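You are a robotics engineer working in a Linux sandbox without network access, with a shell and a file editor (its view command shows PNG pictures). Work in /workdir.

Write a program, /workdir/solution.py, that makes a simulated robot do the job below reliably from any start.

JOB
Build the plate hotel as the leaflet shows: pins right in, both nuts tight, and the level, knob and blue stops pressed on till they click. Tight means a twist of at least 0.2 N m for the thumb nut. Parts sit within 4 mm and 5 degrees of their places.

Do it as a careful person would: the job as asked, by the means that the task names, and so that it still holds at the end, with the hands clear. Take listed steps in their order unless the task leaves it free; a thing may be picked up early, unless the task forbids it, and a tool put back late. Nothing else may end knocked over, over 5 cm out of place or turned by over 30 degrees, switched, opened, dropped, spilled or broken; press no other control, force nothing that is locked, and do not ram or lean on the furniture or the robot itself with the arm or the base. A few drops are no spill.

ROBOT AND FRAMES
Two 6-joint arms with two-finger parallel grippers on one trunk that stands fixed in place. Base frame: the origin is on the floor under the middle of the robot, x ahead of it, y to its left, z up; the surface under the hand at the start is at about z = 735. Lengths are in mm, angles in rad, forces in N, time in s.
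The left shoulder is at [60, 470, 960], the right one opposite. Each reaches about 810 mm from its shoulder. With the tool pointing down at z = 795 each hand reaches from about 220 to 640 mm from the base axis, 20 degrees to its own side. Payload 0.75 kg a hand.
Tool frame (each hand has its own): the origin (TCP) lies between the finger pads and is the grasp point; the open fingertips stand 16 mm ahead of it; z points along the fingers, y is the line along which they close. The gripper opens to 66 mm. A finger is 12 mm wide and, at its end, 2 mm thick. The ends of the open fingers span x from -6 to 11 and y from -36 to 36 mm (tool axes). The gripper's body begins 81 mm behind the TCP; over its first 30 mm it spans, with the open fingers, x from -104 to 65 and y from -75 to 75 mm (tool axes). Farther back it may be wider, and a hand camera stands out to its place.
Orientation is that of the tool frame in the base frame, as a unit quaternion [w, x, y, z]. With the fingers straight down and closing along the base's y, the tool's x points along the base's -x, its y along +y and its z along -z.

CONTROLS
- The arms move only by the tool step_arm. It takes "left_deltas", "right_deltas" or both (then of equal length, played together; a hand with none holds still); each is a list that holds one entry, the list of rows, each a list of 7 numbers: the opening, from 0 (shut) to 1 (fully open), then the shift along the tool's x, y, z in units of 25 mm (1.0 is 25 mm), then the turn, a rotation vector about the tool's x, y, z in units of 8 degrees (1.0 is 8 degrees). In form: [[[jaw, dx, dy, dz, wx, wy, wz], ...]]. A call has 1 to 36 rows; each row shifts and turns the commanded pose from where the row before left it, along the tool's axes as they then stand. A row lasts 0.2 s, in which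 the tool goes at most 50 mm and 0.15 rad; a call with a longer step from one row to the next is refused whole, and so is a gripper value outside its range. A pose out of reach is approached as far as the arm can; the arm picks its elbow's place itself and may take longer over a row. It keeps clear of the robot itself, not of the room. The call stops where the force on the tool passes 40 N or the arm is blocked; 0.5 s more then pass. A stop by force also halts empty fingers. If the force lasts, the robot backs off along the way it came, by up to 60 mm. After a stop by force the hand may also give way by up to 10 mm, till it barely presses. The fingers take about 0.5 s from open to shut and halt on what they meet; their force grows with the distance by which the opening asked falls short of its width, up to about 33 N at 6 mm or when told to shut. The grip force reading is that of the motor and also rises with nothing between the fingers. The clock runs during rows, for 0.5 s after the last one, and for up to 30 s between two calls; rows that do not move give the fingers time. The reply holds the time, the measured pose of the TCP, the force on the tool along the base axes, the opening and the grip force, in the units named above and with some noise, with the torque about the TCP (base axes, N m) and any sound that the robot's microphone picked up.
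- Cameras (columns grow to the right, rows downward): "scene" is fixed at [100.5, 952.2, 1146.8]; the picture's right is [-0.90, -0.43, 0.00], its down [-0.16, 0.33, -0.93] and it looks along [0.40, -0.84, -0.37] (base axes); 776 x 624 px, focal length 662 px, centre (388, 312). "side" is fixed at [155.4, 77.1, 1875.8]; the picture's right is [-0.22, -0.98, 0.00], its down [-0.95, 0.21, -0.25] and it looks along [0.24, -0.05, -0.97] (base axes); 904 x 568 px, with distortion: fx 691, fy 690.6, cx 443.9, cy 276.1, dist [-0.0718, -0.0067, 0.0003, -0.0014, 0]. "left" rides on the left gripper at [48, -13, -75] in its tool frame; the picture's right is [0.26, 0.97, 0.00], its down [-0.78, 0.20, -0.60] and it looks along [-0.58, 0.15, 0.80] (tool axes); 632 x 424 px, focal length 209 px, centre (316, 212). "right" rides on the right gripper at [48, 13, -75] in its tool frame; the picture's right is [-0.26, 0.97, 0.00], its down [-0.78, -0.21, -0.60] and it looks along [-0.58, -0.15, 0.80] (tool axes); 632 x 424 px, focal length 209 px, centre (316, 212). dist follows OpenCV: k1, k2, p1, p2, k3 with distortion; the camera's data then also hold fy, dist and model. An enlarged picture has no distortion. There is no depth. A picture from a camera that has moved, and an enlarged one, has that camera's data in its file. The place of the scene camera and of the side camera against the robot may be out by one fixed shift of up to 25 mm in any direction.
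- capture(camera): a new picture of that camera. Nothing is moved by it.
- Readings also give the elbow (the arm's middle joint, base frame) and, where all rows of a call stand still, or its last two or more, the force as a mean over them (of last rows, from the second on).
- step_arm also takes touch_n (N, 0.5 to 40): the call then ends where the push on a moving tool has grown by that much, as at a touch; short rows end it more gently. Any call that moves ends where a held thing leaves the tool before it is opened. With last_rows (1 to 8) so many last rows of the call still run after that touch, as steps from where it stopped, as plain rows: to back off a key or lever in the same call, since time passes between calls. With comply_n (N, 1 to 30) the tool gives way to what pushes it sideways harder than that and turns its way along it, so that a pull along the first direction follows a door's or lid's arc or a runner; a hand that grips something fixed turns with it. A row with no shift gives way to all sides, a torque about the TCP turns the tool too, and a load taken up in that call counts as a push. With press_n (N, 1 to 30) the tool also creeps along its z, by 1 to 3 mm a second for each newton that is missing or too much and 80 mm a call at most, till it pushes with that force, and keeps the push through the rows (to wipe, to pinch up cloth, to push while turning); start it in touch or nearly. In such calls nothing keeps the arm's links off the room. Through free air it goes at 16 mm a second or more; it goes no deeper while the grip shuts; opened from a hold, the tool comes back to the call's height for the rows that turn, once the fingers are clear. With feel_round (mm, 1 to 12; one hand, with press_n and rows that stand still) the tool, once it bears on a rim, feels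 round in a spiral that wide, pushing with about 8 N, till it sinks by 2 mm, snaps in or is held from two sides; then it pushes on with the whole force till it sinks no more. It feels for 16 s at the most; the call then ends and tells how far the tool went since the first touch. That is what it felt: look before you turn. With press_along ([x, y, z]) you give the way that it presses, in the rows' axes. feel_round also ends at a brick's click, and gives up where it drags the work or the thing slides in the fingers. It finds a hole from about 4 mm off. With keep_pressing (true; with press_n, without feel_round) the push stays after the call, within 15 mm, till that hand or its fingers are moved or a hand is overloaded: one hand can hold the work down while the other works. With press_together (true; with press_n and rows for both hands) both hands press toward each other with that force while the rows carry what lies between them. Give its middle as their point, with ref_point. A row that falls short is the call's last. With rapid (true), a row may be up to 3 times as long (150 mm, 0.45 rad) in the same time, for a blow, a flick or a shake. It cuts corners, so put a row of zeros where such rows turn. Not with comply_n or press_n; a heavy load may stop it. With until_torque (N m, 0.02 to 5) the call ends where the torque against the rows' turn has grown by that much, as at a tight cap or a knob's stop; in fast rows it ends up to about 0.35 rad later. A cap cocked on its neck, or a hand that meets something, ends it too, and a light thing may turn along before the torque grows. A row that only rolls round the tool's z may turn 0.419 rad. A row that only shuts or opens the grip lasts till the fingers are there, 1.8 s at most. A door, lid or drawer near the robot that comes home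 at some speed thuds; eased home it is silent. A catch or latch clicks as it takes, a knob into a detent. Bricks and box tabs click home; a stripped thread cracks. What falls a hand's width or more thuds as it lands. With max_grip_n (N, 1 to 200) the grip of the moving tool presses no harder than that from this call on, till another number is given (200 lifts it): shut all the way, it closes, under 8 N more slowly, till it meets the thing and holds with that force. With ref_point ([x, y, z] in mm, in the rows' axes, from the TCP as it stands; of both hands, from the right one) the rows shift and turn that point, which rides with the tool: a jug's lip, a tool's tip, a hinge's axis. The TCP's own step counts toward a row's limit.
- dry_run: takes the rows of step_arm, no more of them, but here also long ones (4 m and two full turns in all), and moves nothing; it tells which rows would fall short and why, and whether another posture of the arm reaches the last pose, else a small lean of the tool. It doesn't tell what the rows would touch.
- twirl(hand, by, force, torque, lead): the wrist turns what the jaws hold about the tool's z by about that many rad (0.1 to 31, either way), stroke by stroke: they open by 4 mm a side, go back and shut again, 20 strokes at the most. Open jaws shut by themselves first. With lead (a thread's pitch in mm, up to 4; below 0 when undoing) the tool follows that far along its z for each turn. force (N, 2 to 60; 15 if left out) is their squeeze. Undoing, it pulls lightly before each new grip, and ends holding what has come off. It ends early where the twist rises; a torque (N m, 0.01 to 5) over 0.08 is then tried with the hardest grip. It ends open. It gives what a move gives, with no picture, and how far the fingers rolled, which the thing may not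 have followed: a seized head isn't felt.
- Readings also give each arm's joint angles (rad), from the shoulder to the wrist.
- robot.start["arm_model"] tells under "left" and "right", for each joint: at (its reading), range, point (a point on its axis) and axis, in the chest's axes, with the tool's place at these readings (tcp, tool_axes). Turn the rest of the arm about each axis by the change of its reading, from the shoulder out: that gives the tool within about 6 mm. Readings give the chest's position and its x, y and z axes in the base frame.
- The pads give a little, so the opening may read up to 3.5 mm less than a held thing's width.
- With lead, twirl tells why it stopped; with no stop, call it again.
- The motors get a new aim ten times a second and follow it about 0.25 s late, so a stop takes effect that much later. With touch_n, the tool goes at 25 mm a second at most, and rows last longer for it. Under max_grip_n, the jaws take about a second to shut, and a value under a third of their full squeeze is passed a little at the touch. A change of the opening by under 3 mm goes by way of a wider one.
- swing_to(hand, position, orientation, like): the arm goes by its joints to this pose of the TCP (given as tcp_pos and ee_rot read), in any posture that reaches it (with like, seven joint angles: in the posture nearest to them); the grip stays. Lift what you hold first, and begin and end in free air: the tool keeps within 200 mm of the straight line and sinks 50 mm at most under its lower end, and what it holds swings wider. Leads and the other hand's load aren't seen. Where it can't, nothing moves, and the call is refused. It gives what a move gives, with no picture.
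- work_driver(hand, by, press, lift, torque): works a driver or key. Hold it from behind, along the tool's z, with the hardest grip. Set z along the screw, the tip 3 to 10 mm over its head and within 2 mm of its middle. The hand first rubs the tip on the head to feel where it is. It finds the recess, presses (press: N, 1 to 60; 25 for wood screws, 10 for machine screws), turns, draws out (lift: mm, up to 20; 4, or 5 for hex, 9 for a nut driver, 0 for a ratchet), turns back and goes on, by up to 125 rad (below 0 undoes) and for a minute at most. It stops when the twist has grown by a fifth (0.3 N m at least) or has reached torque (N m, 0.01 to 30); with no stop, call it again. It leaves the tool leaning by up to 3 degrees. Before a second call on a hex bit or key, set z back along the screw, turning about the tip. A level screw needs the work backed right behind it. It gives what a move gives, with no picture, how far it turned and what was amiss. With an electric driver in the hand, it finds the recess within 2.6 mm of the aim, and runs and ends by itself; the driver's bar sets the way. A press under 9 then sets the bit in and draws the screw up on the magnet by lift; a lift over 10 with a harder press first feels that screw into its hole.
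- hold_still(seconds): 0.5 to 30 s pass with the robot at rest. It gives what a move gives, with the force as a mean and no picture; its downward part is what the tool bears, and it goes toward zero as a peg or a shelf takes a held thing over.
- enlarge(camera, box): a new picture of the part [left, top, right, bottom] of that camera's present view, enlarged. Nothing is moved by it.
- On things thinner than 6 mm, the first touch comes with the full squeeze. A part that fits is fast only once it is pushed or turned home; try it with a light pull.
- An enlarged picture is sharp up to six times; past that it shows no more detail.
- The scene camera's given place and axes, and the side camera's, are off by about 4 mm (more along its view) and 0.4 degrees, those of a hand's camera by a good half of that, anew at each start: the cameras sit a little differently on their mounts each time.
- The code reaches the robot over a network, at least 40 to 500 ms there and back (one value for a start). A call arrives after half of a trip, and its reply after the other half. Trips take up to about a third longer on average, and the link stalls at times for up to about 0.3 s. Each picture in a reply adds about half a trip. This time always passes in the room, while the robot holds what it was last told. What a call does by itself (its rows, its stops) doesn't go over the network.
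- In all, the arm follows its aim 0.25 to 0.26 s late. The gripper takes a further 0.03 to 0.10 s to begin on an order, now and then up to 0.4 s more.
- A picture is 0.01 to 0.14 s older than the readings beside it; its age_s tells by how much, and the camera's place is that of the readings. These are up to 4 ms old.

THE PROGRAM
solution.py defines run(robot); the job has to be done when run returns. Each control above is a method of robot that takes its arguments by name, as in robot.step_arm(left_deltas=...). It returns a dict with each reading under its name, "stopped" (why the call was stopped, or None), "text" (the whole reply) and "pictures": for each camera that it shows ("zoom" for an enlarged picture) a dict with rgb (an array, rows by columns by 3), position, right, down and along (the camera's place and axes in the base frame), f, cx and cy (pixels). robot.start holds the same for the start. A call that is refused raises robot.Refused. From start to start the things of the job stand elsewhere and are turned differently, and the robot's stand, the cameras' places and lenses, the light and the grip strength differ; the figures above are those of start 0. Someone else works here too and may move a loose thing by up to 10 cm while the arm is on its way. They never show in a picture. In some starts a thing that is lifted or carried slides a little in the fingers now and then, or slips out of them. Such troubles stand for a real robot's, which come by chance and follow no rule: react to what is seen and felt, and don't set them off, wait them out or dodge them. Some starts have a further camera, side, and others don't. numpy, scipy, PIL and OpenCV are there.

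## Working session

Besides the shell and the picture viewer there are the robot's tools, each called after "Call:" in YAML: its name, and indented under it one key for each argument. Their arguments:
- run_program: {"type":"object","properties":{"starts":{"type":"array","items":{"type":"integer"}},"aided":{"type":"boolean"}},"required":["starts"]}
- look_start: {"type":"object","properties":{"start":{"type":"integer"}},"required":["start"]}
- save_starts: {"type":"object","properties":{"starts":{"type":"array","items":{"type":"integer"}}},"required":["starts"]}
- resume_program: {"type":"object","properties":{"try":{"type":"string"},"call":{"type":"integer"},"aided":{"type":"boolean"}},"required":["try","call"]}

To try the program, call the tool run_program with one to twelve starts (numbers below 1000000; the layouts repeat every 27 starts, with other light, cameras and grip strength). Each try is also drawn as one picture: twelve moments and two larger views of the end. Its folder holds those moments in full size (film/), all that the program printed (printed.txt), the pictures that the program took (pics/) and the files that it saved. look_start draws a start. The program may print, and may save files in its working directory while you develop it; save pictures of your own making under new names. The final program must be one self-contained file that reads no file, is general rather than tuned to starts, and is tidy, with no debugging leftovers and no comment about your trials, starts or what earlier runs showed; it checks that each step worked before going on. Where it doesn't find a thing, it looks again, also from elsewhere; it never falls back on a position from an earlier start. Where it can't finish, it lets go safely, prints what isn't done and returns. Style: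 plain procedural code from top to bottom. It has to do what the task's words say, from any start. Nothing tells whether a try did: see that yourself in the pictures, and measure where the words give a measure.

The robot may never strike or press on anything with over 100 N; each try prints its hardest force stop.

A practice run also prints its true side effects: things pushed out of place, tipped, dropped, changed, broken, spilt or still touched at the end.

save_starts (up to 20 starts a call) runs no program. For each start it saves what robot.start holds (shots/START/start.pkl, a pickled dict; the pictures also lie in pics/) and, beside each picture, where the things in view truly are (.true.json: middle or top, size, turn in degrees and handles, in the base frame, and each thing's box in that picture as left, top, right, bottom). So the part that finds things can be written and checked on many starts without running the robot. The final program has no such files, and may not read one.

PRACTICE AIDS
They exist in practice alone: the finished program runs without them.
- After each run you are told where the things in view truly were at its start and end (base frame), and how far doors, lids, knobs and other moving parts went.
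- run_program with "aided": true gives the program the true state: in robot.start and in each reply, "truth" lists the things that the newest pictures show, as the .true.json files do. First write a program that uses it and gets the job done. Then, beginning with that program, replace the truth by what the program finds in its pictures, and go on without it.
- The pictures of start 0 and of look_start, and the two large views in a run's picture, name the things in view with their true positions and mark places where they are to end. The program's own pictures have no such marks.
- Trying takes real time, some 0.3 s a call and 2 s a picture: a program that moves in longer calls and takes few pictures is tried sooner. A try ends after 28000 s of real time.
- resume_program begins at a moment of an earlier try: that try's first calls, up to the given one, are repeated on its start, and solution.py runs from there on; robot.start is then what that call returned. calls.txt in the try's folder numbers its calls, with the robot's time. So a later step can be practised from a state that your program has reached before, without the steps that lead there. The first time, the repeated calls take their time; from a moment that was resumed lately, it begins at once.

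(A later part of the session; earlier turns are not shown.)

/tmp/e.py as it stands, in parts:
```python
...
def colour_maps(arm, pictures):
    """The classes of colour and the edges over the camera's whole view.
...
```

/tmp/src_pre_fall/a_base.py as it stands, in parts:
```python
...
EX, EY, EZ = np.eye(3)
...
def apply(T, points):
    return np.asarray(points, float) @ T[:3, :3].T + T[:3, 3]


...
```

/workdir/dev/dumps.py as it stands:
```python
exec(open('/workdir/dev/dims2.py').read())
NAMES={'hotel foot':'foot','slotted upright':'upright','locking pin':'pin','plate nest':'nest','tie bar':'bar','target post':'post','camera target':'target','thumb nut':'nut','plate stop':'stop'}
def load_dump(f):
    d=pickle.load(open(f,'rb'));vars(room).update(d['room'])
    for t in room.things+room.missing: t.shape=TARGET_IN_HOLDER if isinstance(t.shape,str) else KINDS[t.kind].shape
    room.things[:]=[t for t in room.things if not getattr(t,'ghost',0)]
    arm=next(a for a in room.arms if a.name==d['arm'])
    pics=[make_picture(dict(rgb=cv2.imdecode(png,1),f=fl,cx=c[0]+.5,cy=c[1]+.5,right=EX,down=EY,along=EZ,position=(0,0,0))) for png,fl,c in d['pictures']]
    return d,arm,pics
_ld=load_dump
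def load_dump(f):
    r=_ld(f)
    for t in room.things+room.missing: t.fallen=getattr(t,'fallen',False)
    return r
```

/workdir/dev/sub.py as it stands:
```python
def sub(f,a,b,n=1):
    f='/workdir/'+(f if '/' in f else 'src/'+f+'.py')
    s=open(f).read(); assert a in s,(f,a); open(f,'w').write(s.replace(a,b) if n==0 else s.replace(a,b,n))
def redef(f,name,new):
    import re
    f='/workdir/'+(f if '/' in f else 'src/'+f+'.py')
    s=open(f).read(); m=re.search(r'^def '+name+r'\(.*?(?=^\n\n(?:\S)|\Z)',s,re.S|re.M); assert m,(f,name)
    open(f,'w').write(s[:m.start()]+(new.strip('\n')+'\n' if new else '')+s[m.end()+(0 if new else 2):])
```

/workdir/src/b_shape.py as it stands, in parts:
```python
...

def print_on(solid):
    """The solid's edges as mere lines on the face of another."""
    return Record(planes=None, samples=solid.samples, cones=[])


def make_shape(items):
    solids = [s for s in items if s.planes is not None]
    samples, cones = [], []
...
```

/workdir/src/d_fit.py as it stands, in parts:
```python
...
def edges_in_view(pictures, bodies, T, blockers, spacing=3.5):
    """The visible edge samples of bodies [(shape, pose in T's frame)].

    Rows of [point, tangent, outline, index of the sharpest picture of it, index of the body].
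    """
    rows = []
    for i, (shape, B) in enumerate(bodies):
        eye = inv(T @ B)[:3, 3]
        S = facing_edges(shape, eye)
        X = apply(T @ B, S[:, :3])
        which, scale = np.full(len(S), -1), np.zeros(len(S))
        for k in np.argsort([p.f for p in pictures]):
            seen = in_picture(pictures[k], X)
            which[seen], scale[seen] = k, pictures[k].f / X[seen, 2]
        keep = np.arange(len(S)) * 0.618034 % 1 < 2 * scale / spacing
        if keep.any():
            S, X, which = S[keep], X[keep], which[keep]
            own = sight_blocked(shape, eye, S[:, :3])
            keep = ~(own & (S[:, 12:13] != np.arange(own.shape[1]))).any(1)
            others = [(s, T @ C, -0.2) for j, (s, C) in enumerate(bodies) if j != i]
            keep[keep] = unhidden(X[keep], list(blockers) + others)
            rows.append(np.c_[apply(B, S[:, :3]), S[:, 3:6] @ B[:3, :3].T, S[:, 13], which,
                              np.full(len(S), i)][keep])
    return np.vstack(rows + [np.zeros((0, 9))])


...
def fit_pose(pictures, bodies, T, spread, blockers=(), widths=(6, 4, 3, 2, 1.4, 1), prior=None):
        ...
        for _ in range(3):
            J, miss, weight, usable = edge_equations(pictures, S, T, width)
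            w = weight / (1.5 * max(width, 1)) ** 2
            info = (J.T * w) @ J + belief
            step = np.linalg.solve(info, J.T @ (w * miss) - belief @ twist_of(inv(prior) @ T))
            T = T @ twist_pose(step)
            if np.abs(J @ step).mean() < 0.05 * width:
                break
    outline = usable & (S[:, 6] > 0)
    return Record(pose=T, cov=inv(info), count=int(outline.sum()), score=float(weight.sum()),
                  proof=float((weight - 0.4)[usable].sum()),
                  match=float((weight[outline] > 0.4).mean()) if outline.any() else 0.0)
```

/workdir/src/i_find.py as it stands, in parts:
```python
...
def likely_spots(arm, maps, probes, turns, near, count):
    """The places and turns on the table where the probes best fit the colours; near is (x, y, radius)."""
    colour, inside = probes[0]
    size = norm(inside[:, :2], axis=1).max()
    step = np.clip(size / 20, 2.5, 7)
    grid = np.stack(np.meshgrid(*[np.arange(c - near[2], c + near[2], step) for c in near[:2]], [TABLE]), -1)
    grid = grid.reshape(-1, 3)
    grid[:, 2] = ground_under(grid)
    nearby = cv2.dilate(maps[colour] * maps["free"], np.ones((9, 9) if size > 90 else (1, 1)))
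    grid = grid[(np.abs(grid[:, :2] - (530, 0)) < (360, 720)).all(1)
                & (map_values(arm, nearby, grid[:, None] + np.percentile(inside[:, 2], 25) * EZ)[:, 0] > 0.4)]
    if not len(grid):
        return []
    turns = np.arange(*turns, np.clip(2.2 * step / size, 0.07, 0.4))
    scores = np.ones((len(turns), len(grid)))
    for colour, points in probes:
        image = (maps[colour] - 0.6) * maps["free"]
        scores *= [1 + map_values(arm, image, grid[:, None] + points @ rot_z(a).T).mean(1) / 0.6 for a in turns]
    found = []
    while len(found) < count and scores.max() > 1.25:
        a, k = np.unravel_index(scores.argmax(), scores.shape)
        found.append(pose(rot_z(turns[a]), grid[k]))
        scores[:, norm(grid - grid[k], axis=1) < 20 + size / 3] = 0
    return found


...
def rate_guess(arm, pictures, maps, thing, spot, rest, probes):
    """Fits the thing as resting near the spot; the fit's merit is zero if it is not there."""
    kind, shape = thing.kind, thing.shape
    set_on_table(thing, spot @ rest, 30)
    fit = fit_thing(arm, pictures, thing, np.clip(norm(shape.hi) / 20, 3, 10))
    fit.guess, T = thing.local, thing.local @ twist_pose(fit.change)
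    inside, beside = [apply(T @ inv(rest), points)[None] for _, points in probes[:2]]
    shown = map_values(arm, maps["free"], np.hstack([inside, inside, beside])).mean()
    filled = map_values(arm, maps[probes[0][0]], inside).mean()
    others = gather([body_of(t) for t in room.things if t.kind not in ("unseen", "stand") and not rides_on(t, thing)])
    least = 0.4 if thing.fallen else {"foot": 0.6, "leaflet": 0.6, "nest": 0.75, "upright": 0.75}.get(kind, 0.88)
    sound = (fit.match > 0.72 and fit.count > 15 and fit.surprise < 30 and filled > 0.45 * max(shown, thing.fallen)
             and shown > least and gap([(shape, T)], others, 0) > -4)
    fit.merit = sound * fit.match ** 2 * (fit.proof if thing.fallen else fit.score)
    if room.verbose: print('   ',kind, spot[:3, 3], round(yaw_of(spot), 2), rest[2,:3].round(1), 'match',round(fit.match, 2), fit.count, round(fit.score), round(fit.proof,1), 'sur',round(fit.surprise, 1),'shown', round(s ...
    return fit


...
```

```bash
cd /workdir && python dev/t_fall.py upright 0 4 7 | cut -c1-170; cat > /tmp/a.py <<'E'
exec(open('/workdir/dev/dumps.py').read())
c=pickle.load(open('data/cases.pkl','rb'))
ims=[]
for k,i,v in (('upright',0,0),('upright',4,0),('bar',2,0)):
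    d,arm,pics=load_dump(c[k][i]['files'][v])
    m=colour_maps(arm,pics)
    a=np.hstack([p.rgb for p in pics]);a=cv2.resize(a,(632,212))
    b=(np.dstack([m['edge'],m['solid']*0.5,m['bare']*0.6])[:234]*255).astype(np.uint8)
    ims.append(np.vstack([a,b]))
cv2.imwrite('v/a.png',np.hstack(ims)[...,::-1])
E
python /tmp/a.py
```

```text
    upright [472.34 282.14 735.  ] -0.12 [ 0. -1.  0.] match 0.49 299 118 -29.3 sur 1.5 shown 1.0 filled 0.8 False
    upright [472.34 282.14 735.  ] 3.02 [ 0. -1.  0.] match 0.53 274 118 -20.2 sur 0.5 shown 1.0 filled 0.88 False
    upright [481.15 352.67 735.  ] -0.12 [ 0. -1.  0.] match 0.46 280 96 -52.7 sur 11.9 shown 0.99 filled 0.73 False
    upright [481.15 352.67 735.  ] 3.02 [ 0. -1.  0.] match 0.22 279 58 -78.1 sur 4.7 shown 0.96 filled 0.56 False
upright 0.0 at [481. 313. 790.] 0.8s -- true [474.0, 315.0, 747.0] tilt 90 inview [True, True]
    upright [481.15 348.26 735.  ] -0.12 [ 0. -1.  0.] match 0.53 278 164 -4.4 sur 0.5 shown 0.75 filled 0.72 False
    upright [481.15 348.26 735.  ] 3.02 [ 0. -1.  0.] match 0.32 345 138 -59.6 sur 4.8 shown 0.79 filled 0.6 False
    upright [472.34 282.14 735.  ] -0.12 [ 0. -1.  0.] match 0.39 400 176 -55.4 sur 0.3 shown 0.97 filled 0.82 False
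    upright [472.34 282.14 735.  ] 3.02 [ 0. -1.  0.] match 0.47 370 207 -10.2 sur 0.2 shown 0.99 filled 0.9 False
upright 0.1 at [481. 313. 790.] 1.1s -- true [474.0, 315.0, 747.0] tilt 90 inview [True, True]
    upright [494.88 199.1  735.  ] 0.11 [ 0. -1.  0.] match 0.43 277 89 -58.4 sur 1.1 shown 0.89 filled 0.92 False
    upright [494.88 199.1  735.  ] -3.03 [ 0. -1.  0.] match 0.72 192 115 14.1 sur 1.5 shown 0.76 filled 0.9 False
    upright [499.29 146.21 735.  ] 0.11 [ 0. -1.  0.] match 0.34 209 64 -48.9 sur 1.1 shown 0.59 filled 0.92 False
    upright [499.29 146.21 735.  ] -3.03 [ 0. -1.  0.] match 0.57 118 55 -11.2 sur 0.4 shown 0.56 filled 0.92 False
    upright [481.66 287.26 735.  ] 0.11 [ 0. -1.  0.] match 0.44 303 99 -58.3 sur 3.0 shown 1.0 filled 0.76 False
    upright [481.66 287.26 735.  ] -3.03 [ 0. -1.  0.] match 0.31 301 75 -82.2 sur 7.9 shown 0.97 filled 0.7 False
upright 4.0 at [490. 252. 793.] 1.0s -- true [489.0, 258.0, 747.0] tilt 90 inview [True, True]
    upright [490.47 221.14 735.  ] 0.11 [ 0. -1.  0.] match 0.41 379 173 -34.7 sur 0.1 shown 0.87 filled 0.9 False
    upright [490.47 221.14 735.  ] -3.03 [ 0. -1.  0.] match 0.51 348 201 0.3 sur 0.2 shown 0.88 filled 0.88 False
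    upright [494.88 168.25 735.  ] 0.11 [ 0. -1.  0.] match 0.48 312 178 6.5 sur 0.9 shown 0.59 filled 0.94 False
    upright [494.88 168.25 735.  ] -3.03 [ 0. -1.  0.] match 0.6 247 164 20.1 sur 0.5 shown 0.61 filled 0.95 False
    upright [486.07 287.26 735.  ] 0.11 [ 0. -1.  0.] match 0.5 302 157 -25.0 sur 7.2 shown 0.86 filled 0.77 False
    upright [486.07 287.26 735.  ] -3.03 [ 0. -1.  0.] match 0.34 354 145 -55.4 sur 2.6 shown 0.84 filled 0.71 False
upright 4.1 at [490. 252. 793.] 1.2s -- true [489.0, 258.0, 747.0] tilt 90 inview [True, True]
    upright [ 485.48 -305.84  735.  ] 3.08 [ 0. -1.  0.] match 0.45 301 107 -42.2 sur 4.5 shown 0.94 filled 0.76 False
    upright [ 485.48 -305.84  735.  ] -0.06 [ 0. -1.  0.] match 0.38 292 94 -52.8 sur 9.1 shown 0.95 filled 0.84 False
    upright [ 494.29 -252.95  735.  ] -0.12 [ 0. -1.  0.] match 0.63 219 111 -8.4 sur 0.8 shown 0.81 filled 0.85 False
    upright [ 494.29 -252.95  735.  ] 3.02 [ 0. -1.  0.] match 0.18 263 52 -76.8 sur 1.8 shown 0.85 filled 0.6 False
    upright [ 481.07 -371.96  735.  ] 3.08 [ 0. -1.  0.] match 0.43 311 103 -53.2 sur 7.0 shown 1.0 filled 0.73 False
    upright [ 481.07 -371.96  735.  ] -0.06 [ 0. -1.  0.] match 0.16 269 47 -96.0 sur 1.0 shown 1.0 filled 0.59 False
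upright 7.0 at [ 485. -337.  793.] 0.9s -- true [480.0, -332.0, 747.0] tilt 90 inview [True, True]
    upright [ 489.88 -261.76  735.  ] 3.08 [ 0. -1.  0.] match 0.47 336 173 -19.4 sur 0.1 shown 0.72 filled 0.88 False
    upright [ 489.88 -261.76  735.  ] -0.06 [ 0. -1.  0.] match 0.64 257 181 19.8 sur 2.1 shown 0.72 filled 0.88 False
    upright [ 485.48 -349.92  735.  ] 3.08 [ 0. -1.  0.] match 0.49 359 198 -15.7 sur 0.0 shown 0.91 filled 0.85 False
    upright [ 485.48 -349.92  735.  ] -0.06 [ 0. -1.  0.] match 0.26 376 115 -100.3 sur 10.2 shown 0.88 filled 0.75 False
    upright [ 485.48 -407.22  735.  ] 0.0 [ 0. -1.  0.] match 0.65 305 217 45.0 sur 1.7 shown 0.66 filled 0.52 False
    upright [ 485.48 -407.22  735.  ] 3.14 [ 0. -1.  0.] match 0.75 239 187 52.2 sur 0.4 shown 0.66 filled 0.7 True
upright 7.1 at [ 485. -337.  793.] 1.0s FOUND [ 481. -407.  745.] tilt 92 | err [  1. -75.  -2.] true tilt 90
```

View /workdir/v/a.png

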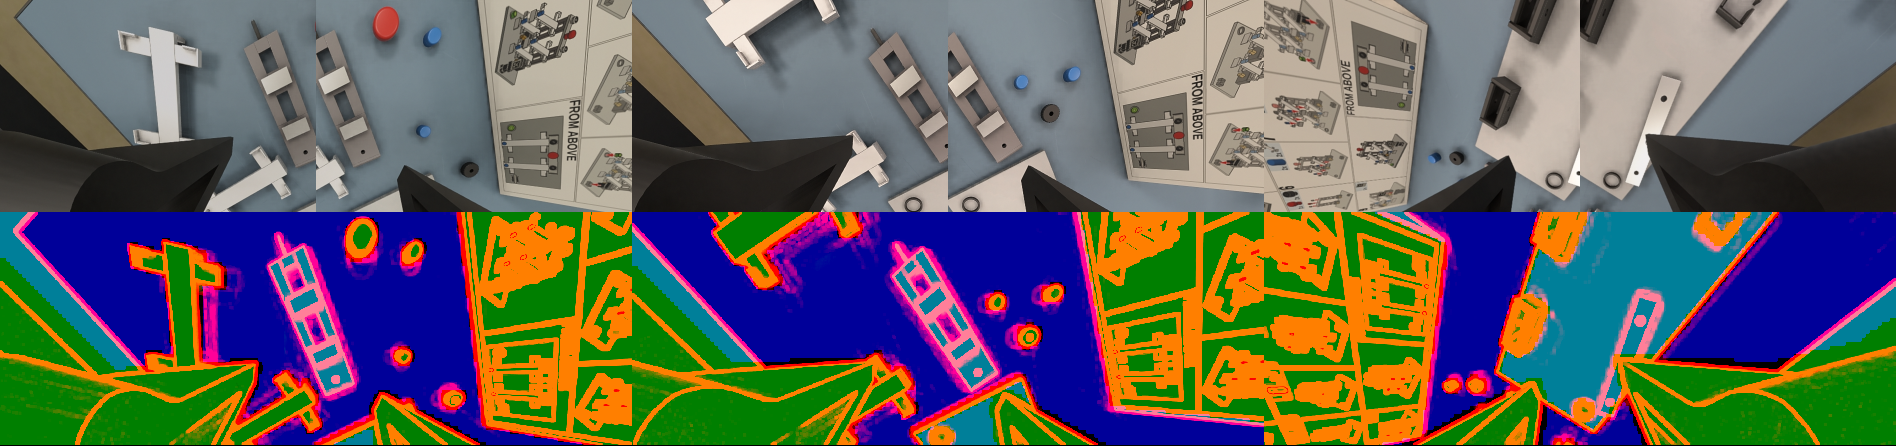

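```bash
cd /workdir && python - <<'E'
exec(open('/workdir/dev/sub.py').read())
sub('i_find','if size > 90 else','if size > 60 else')
E
(python dev/t_fall.py upright > /tmp/o1 2>&1 ; python dev/t_fall.py bar 2 3 >> /tmp/o1 &  python dev/t_fall.py pin 1 6 8 11 > /tmp/o2 2>&1; wait); cut -c1-150 /tmp/o1; grep -v "match 0.[0-5]" /tmp/o2 | cut -c1-150
```

```text
upright 0.0 at [481. 313. 790.] 1.1s FOUND [477. 314. 745.] tilt 90 | err [ 3. -1. -2.] true tilt 90
upright 0.1 at [481. 313. 790.] 1.1s FOUND [485. 384. 747.] tilt 88 | err [11. 69. -0.] true tilt 90
upright 1.0 at [ 484. -325.  791.] 1.1s FOUND [ 482. -325.  747.] tilt 90 | err [-1. -3. -0.] true tilt 90
upright 1.1 at [ 484. -325.  791.] 1.1s FOUND [ 483. -324.  747.] tilt 90 | err [-0. -2. -0.] true tilt 90
upright 2.0 at [521. 253. 846.] 1.1s FOUND [497. 285. 745.] tilt 90 | err [ 5.  1. -2.] true tilt 90
upright 2.1 at [521. 253. 846.] 1.2s FOUND [497. 284. 745.] tilt 90 | err [ 5.  0. -2.] true tilt 90
upright 3.0 at [ 476. -377.  793.] 1.0s FOUND [ 475. -377.  746.] tilt 90 | err [ 0. -2. -1.] true tilt 90
upright 3.1 at [ 476. -377.  793.] 1.0s -- true [475.0, -375.0, 747.0] tilt 90 inview [True, True]
upright 4.0 at [490. 252. 793.] 1.0s FOUND [487. 253. 745.] tilt 89 | err [-2. -5. -2.] true tilt 90
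upright 4.1 at [490. 252. 793.] 1.0s FOUND [487. 252. 746.] tilt 90 | err [-2. -6. -1.] true tilt 90
upright 5.0 at [ 522. -331.  792.] 1.0s FOUND [ 522. -332.  746.] tilt 90 | err [-9. -8. -1.] true tilt 90
upright 5.1 at [ 522. -331.  792.] 1.0s FOUND [ 523. -331.  746.] tilt 90 | err [-8. -7. -1.] true tilt 90
upright 6.0 at [532. 232. 850.] 1.1s FOUND [508. 261. 745.] tilt 90 | err [17. -3. -2.] true tilt 90
upright 6.1 at [532. 232. 850.] 1.3s FOUND [508. 260. 745.] tilt 90 | err [17. -4. -2.] true tilt 90
upright 7.0 at [ 485. -337.  793.] 1.0s FOUND [ 486. -338.  746.] tilt 90 | err [ 6. -6. -1.] true tilt 90
upright 7.1 at [ 485. -337.  793.] 1.0s FOUND [ 485. -337.  746.] tilt 90 | err [ 5. -5. -1.] true tilt 90
upright 8.0 at [ 502. -287.  922.] 1.2s FOUND [ 463. -330.  745.] tilt 90 | err [-9. -5. -2.] true tilt 90
upright 8.1 at [ 502. -287.  922.] 1.0s FOUND [ 464. -330.  747.] tilt 89 | err [-8. -5. -0.] true tilt 90
upright 9.0 at [549. 183. 878.] 1.2s FOUND [557. 245. 747.] tilt 91 | err [ 3. -2.  0.] true tilt 90
upright 9.1 at [549. 183. 878.] 1.1s FOUND [557. 246. 747.] tilt 90 | err [ 3. -1. -0.] true tilt 90
upright 10.0 at [ 472. -325.  794.] 1.0s FOUND [ 470. -326.  745.] tilt 90 | err [ 2. -3. -2.] true tilt 90
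upright 10.1 at [ 472. -325.  794.] 1.1s FOUND [ 470. -326.  746.] tilt 90 | err [ 2. -3. -1.] true tilt 90
    bar [383.66   2.   749.  ] -1.33 [0. 0. 1.] match 1.0 44 96 45.1 sur 0.1 shown 0.7 filled 1.0 True
    bar [383.66   2.   749.  ] 1.81 [0. 0. 1.] match 1.0 42 96 45.1 sur 0.1 shown 0.74 filled 1.0 True
    bar [400.47 -61.03 749.  ] 1.87 [0. 0. 1.] match 0.53 130 53 -5.2 sur 2.4 shown 0.84 filled 1.0 False
    bar [400.47 -61.03 749.  ] -1.27 [0. 0. 1.] match 0.53 130 53 -5.4 sur 2.5 shown 0.79 filled 1.0 False
    bar [366.86  48.21 749.  ] 1.54 [0. 0. 1.] match 0.37 75 30 -24.6 sur 0.4 shown 0.41 filled 1.0 False
    bar [366.86  48.21 749.  ] -1.6 [0. 0. 1.] match 0.38 63 28 -22.9 sur 0.7 shown 0.49 filled 1.0 False
bar 2.0 at [ 469.  -13. 1015.] 1.4s FOUND [381.  -2. 759.] tilt 1 | err [-5. -5. -1.] true tilt 0
    bar [375.26  27.2  749.  ] -1.33 [0. 0. 1.] match 0.71 52 55 14.6 sur 2.1 shown 0.36 filled 0.78 False
    bar [375.26  27.2  749.  ] 1.81 [0. 0. 1.] match 0.71 49 54 14.6 sur 2.1 shown 0.36 filled 0.85 False
    bar [392.07 -31.62 749.  ] -1.33 [0. 0. 1.] match 0.53 78 61 0.5 sur 0.1 shown 0.56 filled 1.0 False
    bar [392.07 -31.62 749.  ] 1.81 [0. 0. 1.] match 0.53 78 61 0.8 sur 1.8 shown 0.57 filled 1.0 False
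    bar [404.67 -86.23 749.  ] 1.87 [0. 0. 1.] match 0.36 55 34 -5.2 sur 0.1 shown 0.53 filled 0.68 False
    bar [404.67 -86.23 749.  ] -1.27 [0. 0. 1.] match 0.36 55 34 -5.2 sur 0.1 shown 0.56 filled 0.8 False
bar 2.1 at [ 469.  -13. 1015.] 1.4s -- true [386.0, 3.0, 760.0] tilt 0 inview [False, True]
    bar [ 474.77 -310.77  735.  ] -1.66 [0. 0. 1.] match 0.76 93 59 -12.4 sur 1.3 shown 1.0 filled 0.9 True
    bar [ 474.77 -310.77  735.  ] 1.48 [0. 0. 1.] match 0.73 94 59 -13.1 sur 1.2 shown 0.99 filled 0.93 True
    bar [ 495.78 -382.2   735.  ] -1.66 [0. 0. 1.] match 0.55 96 47 -25.3 sur 1.3 shown 1.0 filled 0.72 False
    bar [ 495.78 -382.2   735.  ] 1.48 [0. 0. 1.] match 0.44 148 50 -22.5 sur 1.3 shown 1.0 filled 0.64 False
    bar [ 613.42 -655.29  735.  ] -3.09 [0. 0. 1.] match 0.39 122 75 -1.9 sur 6.4 shown 0.86 filled 1.0 False
    bar [ 613.42 -655.29  735.  ] 0.05 [0. 0. 1.] match 0.42 127 83 3.0 sur 6.3 shown 0.88 filled 1.0 False
bar 3.0 at [ 485. -460.  852.] 1.1s -- true [511.0, -454.0, 744.0] tilt 130 inview [True, True]
    bar [ 474.77 -310.77  735.  ] -1.66 [0. 0. 1.] match 0.5 135 57 -24.6 sur 2.2 shown 0.67 filled 0.52 False
    bar [ 474.77 -310.77  735.  ] 1.48 [0. 0. 1.] match 0.51 135 57 -24.6 sur 2.2 shown 0.73 filled 0.7 False
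    bar [ 520.99 -457.82  735.  ] 0.88 [0. 0. 1.] match 0.79 126 95 19.8 sur 0.5 shown 0.74 filled 0.79 True
    bar [ 520.99 -457.82  735.  ] -2.26 [0. 0. 1.] match 0.8 124 93 21.4 sur 0.6 shown 0.74 filled 0.7 True
    bar [ 558.8  -651.09  735.  ] 2.86 [0. 0. 1.] match 0.71 51 52 12.9 sur 2.0 shown 0.31 filled 0.94 False
    bar [ 558.8  -651.09  735.  ] -0.28 [0. 0. 1.] match 0.71 51 52 12.9 sur 2.1 shown 0.22 filled 0.95 False
bar 3.1 at [ 485. -460.  852.] 1.2s FOUND [ 513. -468.  744.] tilt 3 | err [  2. -14.   0.] true tilt 130
    pin [ 602.7  -326.84  735.  ] 2.35 [0. 0. 1.] match 0.93 94 90 33.6 sur 0.7 shown 1.0 filled 0.95 True
pin 1.0 at [ 483. -334.  829.] 0.8s FOUND [ 592. -338.  741.] tilt 90 | err [ 1. -3. -2.] true tilt 90
    pin [ 600.2  -329.34  735.  ] 2.35 [0. 0. 1.] match 0.64 84 66 16.3 sur 1.1 shown 0.8 filled 0.79 False
    pin [ 600.2  -329.34  735.  ] -0.79 [0. 0. 1.] match 0.86 43 54 20.8 sur 1.2 shown 0.57 filled 0.7 True
pin 1.1 at [ 483. -334.  829.] 0.6s FOUND [ 612. -318.  740.] tilt 91 | err [21. 17. -3.] true tilt 90
    pin [280.18  93.71 735.  ] -1.19 [0. 0. 1.] match 0.8 87 75 27.2 sur 0.6 shown 1.0 filled 0.95 True
pin 6.0 at [288.  96. 769.] 0.8s FOUND [293.  99. 741.] tilt 90 | err [13. -0. -2.] true tilt 90
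    pin [280.18  88.71 735.  ] -1.0 [0. 0. 1.] match 0.81 101 100 36.5 sur 2.4 shown 1.0 filled 0.31 False
    pin [280.18  88.71 735.  ] 2.15 [0. 0. 1.] match 0.61 94 84 23.6 sur 1.5 shown 1.0 filled 0.45 False
pin 6.1 at [288.  96. 769.] 0.6s -- true [280.0, 99.0, 743.0] tilt 90 inview [True, True]
    pin [398.5  161.84 735.  ] -2.95 [0. 0. 1.] match 0.61 79 58 13.6 sur 7.5 shown 0.96 filled 0.95 False
pin 8.0 at [401. 154. 834.] 0.7s -- true [409.0, 154.0, 748.0] tilt 98 inview [True, True]
    pin [398.5  164.34 735.  ] -2.76 [0. 0. 1.] match 0.78 107 102 35.8 sur 11.9 shown 0.97 filled 0.95 True
    pin [398.5  164.34 735.  ] 0.38 [0. 0. 1.] match 0.62 101 82 20.6 sur 10.5 shown 0.98 filled 0.95 False
pin 8.1 at [401. 154. 834.] 0.7s FOUND [405. 151. 745.] tilt 84 | err [-4. -3. -3.] true tilt 98
    pin [ 280.2  -152.27  735.  ] -1.58 [0. 0. 1.] match 0.77 88 74 24.5 sur 0.9 shown 1.0 filled 0.93 True
pin 11.0 at [ 300. -150.  788.] 0.5s FOUND [ 297. -154.  741.] tilt 90 | err [ 2. -3. -2.] true tilt 90
    pin [ 282.7  -152.27  735.  ] -1.58 [0. 0. 1.] match 0.87 108 101 40.2 sur 1.7 shown 1.0 filled 0.42 False
    pin [ 282.7  -152.27  735.  ] -0.8 [0. 0. 1.] match 0.61 104 71 8.3 sur 7.3 shown 1.0 filled 0.38 False
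pin 11.1 at [ 300. -150.  788.] 0.7s -- true [295.0, -151.0, 743.0] tilt 90 inview [True, True]
```

```bash
cd /workdir && python - <<'E'
exec(open('/workdir/dev/sub.py').read())
redef('b_shape','print_on','''
def print_on(solid):
    """The rims of the solid's faces across y, as mere lines on the faces of another."""
    S = solid.samples[np.abs(solid.samples[:, 4]) < 0.5]
    S[:, 6:12] = np.sign(S[:, 1:2]) * np.tile(EY, 2)
    return Record(planes=None, samples=S, cones=[])
''')
sub('d_fit','''    Rows of [point, tangent, outline, index of the sharpest picture of it, index of the body].
''','''    Rows of [point, tangent, sort, index of the sharpest picture of it]. The sort is 1 for
    an outline, 2 for a hole or a printed line and else 0.
''')
sub('d_fit','''            rows.append(np.c_[apply(B, S[:, :3]), S[:, 3:6] @ B[:3, :3].T, S[:, 13], which,
                              np.full(len(S), i)][keep])
    return np.vstack(rows + [np.zeros((0, 9))])''','''            sort = np.where(S[:, 12] < own.shape[1], S[:, 13], 2)
            rows.append(np.c_[apply(B, S[:, :3]), S[:, 3:6] @ B[:3, :3].T, sort, which][keep])
    return np.vstack(rows + [np.zeros((0, 8))])''')
sub('d_fit','outline = usable & (S[:, 6] > 0)','outline = usable & (S[:, 6] == 1)')
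sub('d_fit','proof=float((weight - 0.4)[usable].sum())','proof=float(weight.sum() - 0.4 * (usable & (S[:, 6] > 0)).sum())')
sub('i_find','filled > 0.45 * max(shown, thing.fallen)','filled > (0.25 if thing.fallen else 0.45 * shown)')
E
grep -n "S\[:, 8\]\|S\[:,8\]" src/* dev/*.py
(python dev/t_fall.py stop,level > /tmp/o1 2>&1 &  python dev/t_fall.py nut,knob,post,target > /tmp/o2 2>&1; wait); cat /tmp/o1 /tmp/o2| cut -c1-150
```

```text
stop 0.0 at [ 550. -178.  927.] 0.8s FOUND [ 720. -203.  744.] tilt 2 | err [ 102. -489.    0.] true tilt 0
stop 0.1 at [ 550. -178.  927.] 0.7s -- true [618.0, 286.0, 744.0] tilt 0 inview [False, True]
stop 1.0 at [367.  30. 943.] 0.9s FOUND [361.  23. 758.] tilt 0 | err [ 3.  0. -0.] true tilt 0
stop 1.1 at [367.  30. 943.] 0.8s FOUND [360.  23. 758.] tilt 0 | err [ 2. -0. -0.] true tilt 0
stop 2.0 at [ 735. -226.  791.] 0.8s FOUND [ 803. -229.  744.] tilt 92 | err [ 445. -252.  -14.] true tilt 0
stop 2.1 at [ 735. -226.  791.] 0.9s FOUND [ 801. -228.  743.] tilt 92 | err [ 443. -251.  -15.] true tilt 0
stop 3.0 at [365.  27. 909.] 0.8s FOUND [478.  40. 758.] tilt 90 | err [ 2. -4. -0.] true tilt 88
stop 3.1 at [365.  27. 909.] 0.7s -- true [476.0, 44.0, 758.0] tilt 88 inview [False, False]
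stop 4.0 at [369. -84. 977.] 1.0s FOUND [479.  42. 758.] tilt 89 | err [ 3. -2. -0.] true tilt 88
stop 4.1 at [369. -84. 977.] 1.0s FOUND [479.  42. 757.] tilt 90 | err [ 3. -2. -1.] true tilt 88
stop 5.0 at [604. 195. 884.] 0.8s FOUND [648. 103. 744.] tilt 1 | err [ 5. -3. -0.] true tilt 0
stop 5.1 at [604. 195. 884.] 0.6s FOUND [648. 103. 743.] tilt 88 | err [ 5. -3. -1.] true tilt 0
stop 6.0 at [ 404. -115.  981.] 0.9s FOUND [479.  42. 758.] tilt 90 | err [ 3. -2. -0.] true tilt 88
stop 6.1 at [ 404. -115.  981.] 0.9s FOUND [ 598. -152.  744.] tilt 91 | err [ 122. -196.  -14.] true tilt 88
stop 7.0 at [398.  43. 986.] 1.0s FOUND [465. -18. 758.] tilt 0 | err [-6. -7. -0.] true tilt 0
stop 7.1 at [398.  43. 986.] 0.9s FOUND [465. -18. 758.] tilt 0 | err [-6. -7. -0.] true tilt 0
stop 8.0 at [ 592. -314.  790.] 0.9s FOUND [ 592. -314.  743.] tilt 0 | err [ 121. -303.  -15.] true tilt 0
stop 8.1 at [ 592. -314.  790.] 0.7s FOUND [ 591. -314.  744.] tilt 1 | err [ 120. -303.  -14.] true tilt 0
stop 9.0 at [ 372.   35. 1067.] 1.1s FOUND [464. -19. 758.] tilt 0 | err [-7. -8. -0.] true tilt 0
stop 9.1 at [ 372.   35. 1067.] 0.6s -- true [471.0, -11.0, 758.0] tilt 0 inview [False, False]
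stop 10.0 at [355. -94. 946.] 0.7s FOUND [354. -93. 758.] tilt 0 | err [-109.  -31.   -0.] true tilt 88
stop 10.1 at [355. -94. 946.] 0.9s FOUND [465. -19. 757.] tilt 89 | err [-6. -8. -1.] true tilt 0
stop 11.0 at [373.  32. 874.] 0.9s FOUND [385.   7. 758.] tilt 88 | err [11.  0. -0.] true tilt 88
stop 11.1 at [373.  32. 874.] 1.2s FOUND [385.   7. 757.] tilt 89 | err [11.  0. -1.] true tilt 88
stop 12.0 at [372. -89. 884.] 1.1s FOUND [468. -14. 758.] tilt 90 | err [ 94. -21.  -0.] true tilt 88
stop 12.1 at [372. -89. 884.] 1.0s FOUND [385.   8. 757.] tilt 88 | err [11.  1. -1.] true tilt 88
stop 13.0 at [484.  88. 986.] 1.0s FOUND [385.   7. 758.] tilt 91 | err [11. -0. -0.] true tilt 88
stop 13.1 at [484.  88. 986.] 1.1s FOUND [385.   8. 758.] tilt 94 | err [11.  1.  0.] true tilt 88
stop 14.0 at [ 670. -232.  791.] 0.7s FOUND [ 670. -232.  744.] tilt 1 | err [   6. -267.   -0.] true tilt 88
stop 14.1 at [ 670. -232.  791.] 0.7s FOUND [ 670. -232.  744.] tilt 1 | err [   6. -267.   -0.] true tilt 88
stop 15.0 at [584. 297. 791.] 0.9s FOUND [583. 297. 743.] tilt 0 | err [-4. -4. -1.] true tilt 0
stop 15.1 at [584. 297. 791.] 0.9s FOUND [583. 297. 744.] tilt 2 | err [-4. -4. -0.] true tilt 0
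stop 16.0 at [ 307. -172.  946.] 0.5s -- true [570.0, 168.0, 744.0] tilt 0 inview [False, False]
stop 16.1 at [ 307. -172.  946.] 0.6s -- true [570.0, 168.0, 744.0] tilt 0 inview [False, False]
stop 17.0 at [356.  28. 946.] 0.7s FOUND [350.  27. 758.] tilt 0 | err [ -6.  -3. -19.] true tilt 5
stop 17.1 at [356.  28. 946.] 0.9s FOUND [355.  30. 759.] tilt 7 | err [ -1.  -0. -18.] true tilt 5
stop 18.0 at [357. -94. 945.] 0.8s FOUND [307. -86. 744.] tilt 88 | err [ -49. -116.  -33.] true tilt 5
stop 18.1 at [357. -94. 945.] 0.8s FOUND [355.  36. 760.] tilt 85 | err [ -1.   6. -17.] true tilt 5
stop 19.0 at [364.  24. 909.] 0.7s FOUND [ 508. -113.  758.] tilt 84 | err [ 3. -5. -3.] true tilt 146
stop 19.1 at [364.  24. 909.] 0.6s -- true [505.0, -108.0, 761.0] tilt 146 inview [False, True]
stop 20.0 at [363. -93. 876.] 0.8s FOUND [384. -13. 758.] tilt 87 | err [-121.   95.   -3.] true tilt 146
stop 20.1 at [363. -93. 876.] 0.8s FOUND [ 509. -113.  758.] tilt 88 | err [ 4. -5. -3.] true tilt 146
stop 21.0 at [617. 168. 790.] 0.5s FOUND [620. 167. 744.] tilt 2 | err [ 3. -3. -0.] true tilt 0
stop 21.1 at [617. 168. 790.] 0.7s FOUND [620. 167. 744.] tilt 1 | err [ 3. -3. -0.] true tilt 0
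stop 22.0 at [ 620. -194.  792.] 0.7s FOUND [ 617. -196.  744.] tilt 2 | err [112. -88. -17.] true tilt 146
stop 22.1 at [ 620. -194.  792.] 0.7s FOUND [ 617. -196.  744.] tilt 2 | err [112. -88. -17.] true tilt 146
level 0.0 at [546. 347. 855.] 0.5s -- 
level 0.1 at [546. 347. 855.] 0.4s -- 
level 1.0 at [399. 103. 794.] 0.6s FOUND [346. 135. 743.] tilt 172
level 1.1 at [399. 103. 794.] 0.6s FOUND [348. 135. 745.] tilt 8
level 2.0 at [515. 449. 789.] 0.5s FOUND [514. 446. 743.] tilt 180
level 2.1 at [515. 449. 789.] 0.6s FOUND [515. 444. 743.] tilt 0
level 3.0 at [635. 368. 789.] 0.6s FOUND [636. 368. 743.] tilt 180
level 3.1 at [635. 368. 789.] 0.6s FOUND [636. 368. 744.] tilt 0
level 4.0 at [390. 100. 794.] 0.7s FOUND [373. 128. 761.] tilt 92
level 4.1 at [390. 100. 794.] 0.7s FOUND [371. 128. 759.] tilt 89
level 5.0 at [546. 456. 791.] 0.4s FOUND [555. 479. 747.] tilt 93
level 5.1 at [546. 456. 791.] 0.5s FOUND [555. 480. 746.] tilt 89
nut 0.0 at [558.  97. 973.] 0.7s FOUND [624. 110. 744.] tilt 180 | err [ 2. -2. -0.] true tilt 180
nut 0.1 at [558.  97. 973.] 0.8s FOUND [625. 109. 744.] tilt 179 | err [ 3. -3. -0.] true tilt 180
nut 1.0 at [ 669. -191.  794.] 0.7s FOUND [ 670. -192.  744.] tilt 1 | err [ 1. -4. -0.] true tilt 0
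nut 1.1 at [ 669. -191.  794.] 0.9s FOUND [ 669. -191.  744.] tilt 1 | err [ 0. -3. -0.] true tilt 0
nut 2.0 at [ 529.   35. 1060.] 1.0s FOUND [602.  41. 747.] tilt 92 | err [ 4. -0. -1.] true tilt 90
nut 2.1 at [ 529.   35. 1060.] 1.0s FOUND [602.  40. 747.] tilt 90 | err [ 4. -1. -1.] true tilt 90
nut 3.0 at [ 654. -163.  929.] 1.0s FOUND [ 784. -176.  744.] tilt 1 | err [ 3. -3. -0.] true tilt 0
nut 3.1 at [ 654. -163.  929.] 0.7s FOUND [ 784. -176.  744.] tilt 1 | err [ 3. -3. -0.] true tilt 0
nut 4.0 at [582. 179. 790.] 0.9s FOUND [582. 178. 744.] tilt 0 | err [-2. -8. -0.] true tilt 0
nut 4.1 at [582. 179. 790.] 0.9s FOUND [582. 178. 744.] tilt 1 | err [-2. -8. -0.] true tilt 0
nut 5.0 at [ 584. -119. 1015.] 0.7s -- true [725.0, -149.0, 748.0] tilt 90 inview [False, True]
nut 5.1 at [ 584. -119. 1015.] 0.8s FOUND [ 719. -158.  747.] tilt 90 | err [-6. -9. -1.] true tilt 90
nut 6.0 at [637. 168. 789.] 0.9s FOUND [638. 168. 744.] tilt 0 | err [16. -6. -0.] true tilt 0
nut 6.1 at [637. 168. 789.] 1.1s FOUND [639. 167. 744.] tilt 1 | err [17. -7. -0.] true tilt 0
nut 7.0 at [ 535. -103. 1067.] 1.1s FOUND [ 429. -143.  758.] tilt 2 | err [ 8. -5. -6.] true tilt 141
nut 7.1 at [ 535. -103. 1067.] 0.6s -- true [421.0, -138.0, 764.0] tilt 141 inview [False, True]
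nut 8.0 at [ 570.   56. 1016.] 1.2s FOUND [607.  48. 744.] tilt 180 | err [-5. -5. -0.] true tilt 180
nut 8.1 at [ 570.   56. 1016.] 1.1s FOUND [607.  48. 744.] tilt 180 | err [-5. -5. -0.] true tilt 180
nut 9.0 at [ 526. -116. 1042.] 1.1s FOUND [609.  49. 743.] tilt 179 | err [-3. -4. -1.] true tilt 180
nut 9.1 at [ 526. -116. 1042.] 1.4s FOUND [569. -68. 747.] tilt 89 | err [-6. -4. -1.] true tilt 90
nut 10.0 at [ 575.   59. 1019.] 0.7s FOUND [615.  98. 744.] tilt 180 | err [ 4. -2. -0.] true tilt 180
nut 10.1 at [ 575.   59. 1019.] 0.8s FOUND [615.  98. 743.] tilt 177 | err [ 4. -2. -1.] true tilt 180
nut 11.0 at [ 525.  -97. 1065.] 0.9s FOUND [ 594. -155.  743.] tilt 179 | err [ 3. -3. -1.] true tilt 180
nut 11.1 at [ 525.  -97. 1065.] 1.4s FOUND [ 594. -154.  743.] tilt 180 | err [ 3. -2. -1.] true tilt 180
knob 0.0 at [ 552.   52. 1044.] 0.7s -- 
knob 0.1 at [ 552.   52. 1044.] 0.9s FOUND [655. 109. 747.] tilt 1
knob 1.0 at [ 540.   -3. 1061.] 0.7s -- 
knob 1.1 at [ 540.   -3. 1061.] 0.7s -- 
knob 2.0 at [ 522.  -36. 1036.] 0.7s FOUND [400.  39. 763.] tilt 85
knob 2.1 at [ 522.  -36. 1036.] 0.5s -- 
knob 3.0 at [567. 348. 821.] 0.8s FOUND [531. 359. 747.] tilt 1
knob 3.1 at [567. 348. 821.] 0.8s FOUND [532. 359. 745.] tilt 2
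knob 4.0 at [571. 362. 794.] 0.5s FOUND [572. 362. 748.] tilt 0
knob 4.1 at [571. 362. 794.] 0.9s FOUND [572. 361. 747.] tilt 2
knob 5.0 at [596. 115. 982.] 0.8s FOUND [608. 211. 748.] tilt 179
knob 5.1 at [596. 115. 982.] 0.9s FOUND [608. 211. 748.] tilt 179
post 0.0 at [ 403. -421.  810.] 4.5s FOUND [ 402. -422.  763.] tilt 1 | err [-0. -1. -1.] true tilt 0
post 0.1 at [ 403. -421.  810.] 4.1s FOUND [ 400. -423.  762.] tilt 0 | err [-2. -2. -2.] true tilt 0
post 1.0 at [ 564. -344.  824.] 1.6s FOUND [ 561. -402.  754.] tilt 73 | err [-2. -4. -3.] true tilt 73
post 1.1 at [ 564. -344.  824.] 1.6s FOUND [ 561. -401.  757.] tilt 71 | err [-2. -3.  0.] true tilt 73
post 2.0 at [ 299. -227.  864.] 3.4s FOUND [ 332. -365.  762.] tilt 178 | err [-10.  -8.  -2.] true tilt 180
post 2.1 at [ 299. -227.  864.] 3.8s FOUND [ 332. -366.  761.] tilt 178 | err [-10.  -9.  -3.] true tilt 180
post 3.0 at [ 446. -219.  852.] 2.6s FOUND [ 536. -298.  754.] tilt 83 | err [ 4. -4.  1.] true tilt 89
post 3.1 at [ 446. -219.  852.] 1.5s -- true [532.0, -294.0, 753.0] tilt 89 inview [False, False]
post 4.0 at [ 331. -206.  854.] 3.3s FOUND [ 360. -270.  760.] tilt 2 | err [-7. -5. -4.] true tilt 0
post 4.1 at [ 331. -206.  854.] 1.8s FOUND [ 359. -269.  761.] tilt 1 | err [-8. -4. -3.] true tilt 0
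post 5.0 at [ 387. -174.  827.] 3.4s -- true [214.0, -154.0, 750.0] tilt 90 inview [True, False]
post 5.1 at [ 387. -174.  827.] 4.6s FOUND [ 210. -156.  747.] tilt 88 | err [-4. -2. -3.] true tilt 90
target 0.0 at [ 397. -169.  865.] 4.1s FOUND [ 315. -222.  770.] tilt 1 | err [2. 1. 5.] true tilt 0
target 0.1 at [ 397. -169.  865.] 3.2s -- true [313.0, -223.0, 765.0] tilt 0 inview [False, False]
target 1.0 at [ 498. -362.  863.] 1.9s FOUND [ 541. -456.  740.] tilt 89 | err [-3. -3.  3.] true tilt 90
target 1.1 at [ 498. -362.  863.] 2.0s FOUND [ 542. -456.  737.] tilt 89 | err [-2. -3.  0.] true tilt 90
target 2.0 at [ 389. -295.  881.] 2.5s FOUND [ 437. -337.  740.] tilt 90 | err [-11.  -8.   3.] true tilt 90
target 2.1 at [ 389. -295.  881.] 2.7s FOUND [ 438. -337.  740.] tilt 85 | err [-10.  -8.   3.] true tilt 90
target 3.0 at [ 316. -235.  899.] 2.6s -- true [286.0, -425.0, 737.0] tilt 90 inview [False, False]
target 3.1 at [ 316. -235.  899.] 2.7s -- true [286.0, -425.0, 737.0] tilt 90 inview [False, False]
target 4.0 at [ 369. -260.  889.] 2.6s FOUND [ 359. -269.  771.] tilt 3 | err [32. 90. 34.] true tilt 90
target 4.1 at [ 369. -260.  889.] 2.6s -- true [327.0, -359.0, 737.0] tilt 90 inview [False, False]
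target 5.0 at [ 465. -471.  817.] 2.0s -- true [464.0, -468.0, 771.0] tilt 0 inview [True, True]
target 5.1 at [ 465. -471.  817.] 2.2s -- true [464.0, -468.0, 771.0] tilt 0 inview [True, True]
```

```bash
cd /workdir && cat > /tmp/a.py <<'E'
exec(open('/workdir/dev/dumps.py').read())
c=pickle.load(open('data/cases.pkl','rb'))
ims=[]
for k,i,v in (('level',0,0),('knob',0,0),('knob',1,0),('target',5,1)):
    d,arm,pics=load_dump(c[k][i]['files'][v])
    ims.append(cv2.resize(np.hstack([p.rgb for p in pics]),(880,295),interpolation=cv2.INTER_AREA))
top=np.vstack([np.hstack(ims[:2]),np.hstack(ims[2:])])[...,::-1]
cv2.imwrite('v/a.png',np.vstack([top]+[cv2.imread(f'v/fall_{k}.png')[:220] for k in ('level','knob','target')]))
E
python /tmp/a.py
```

```text
(no output)
```

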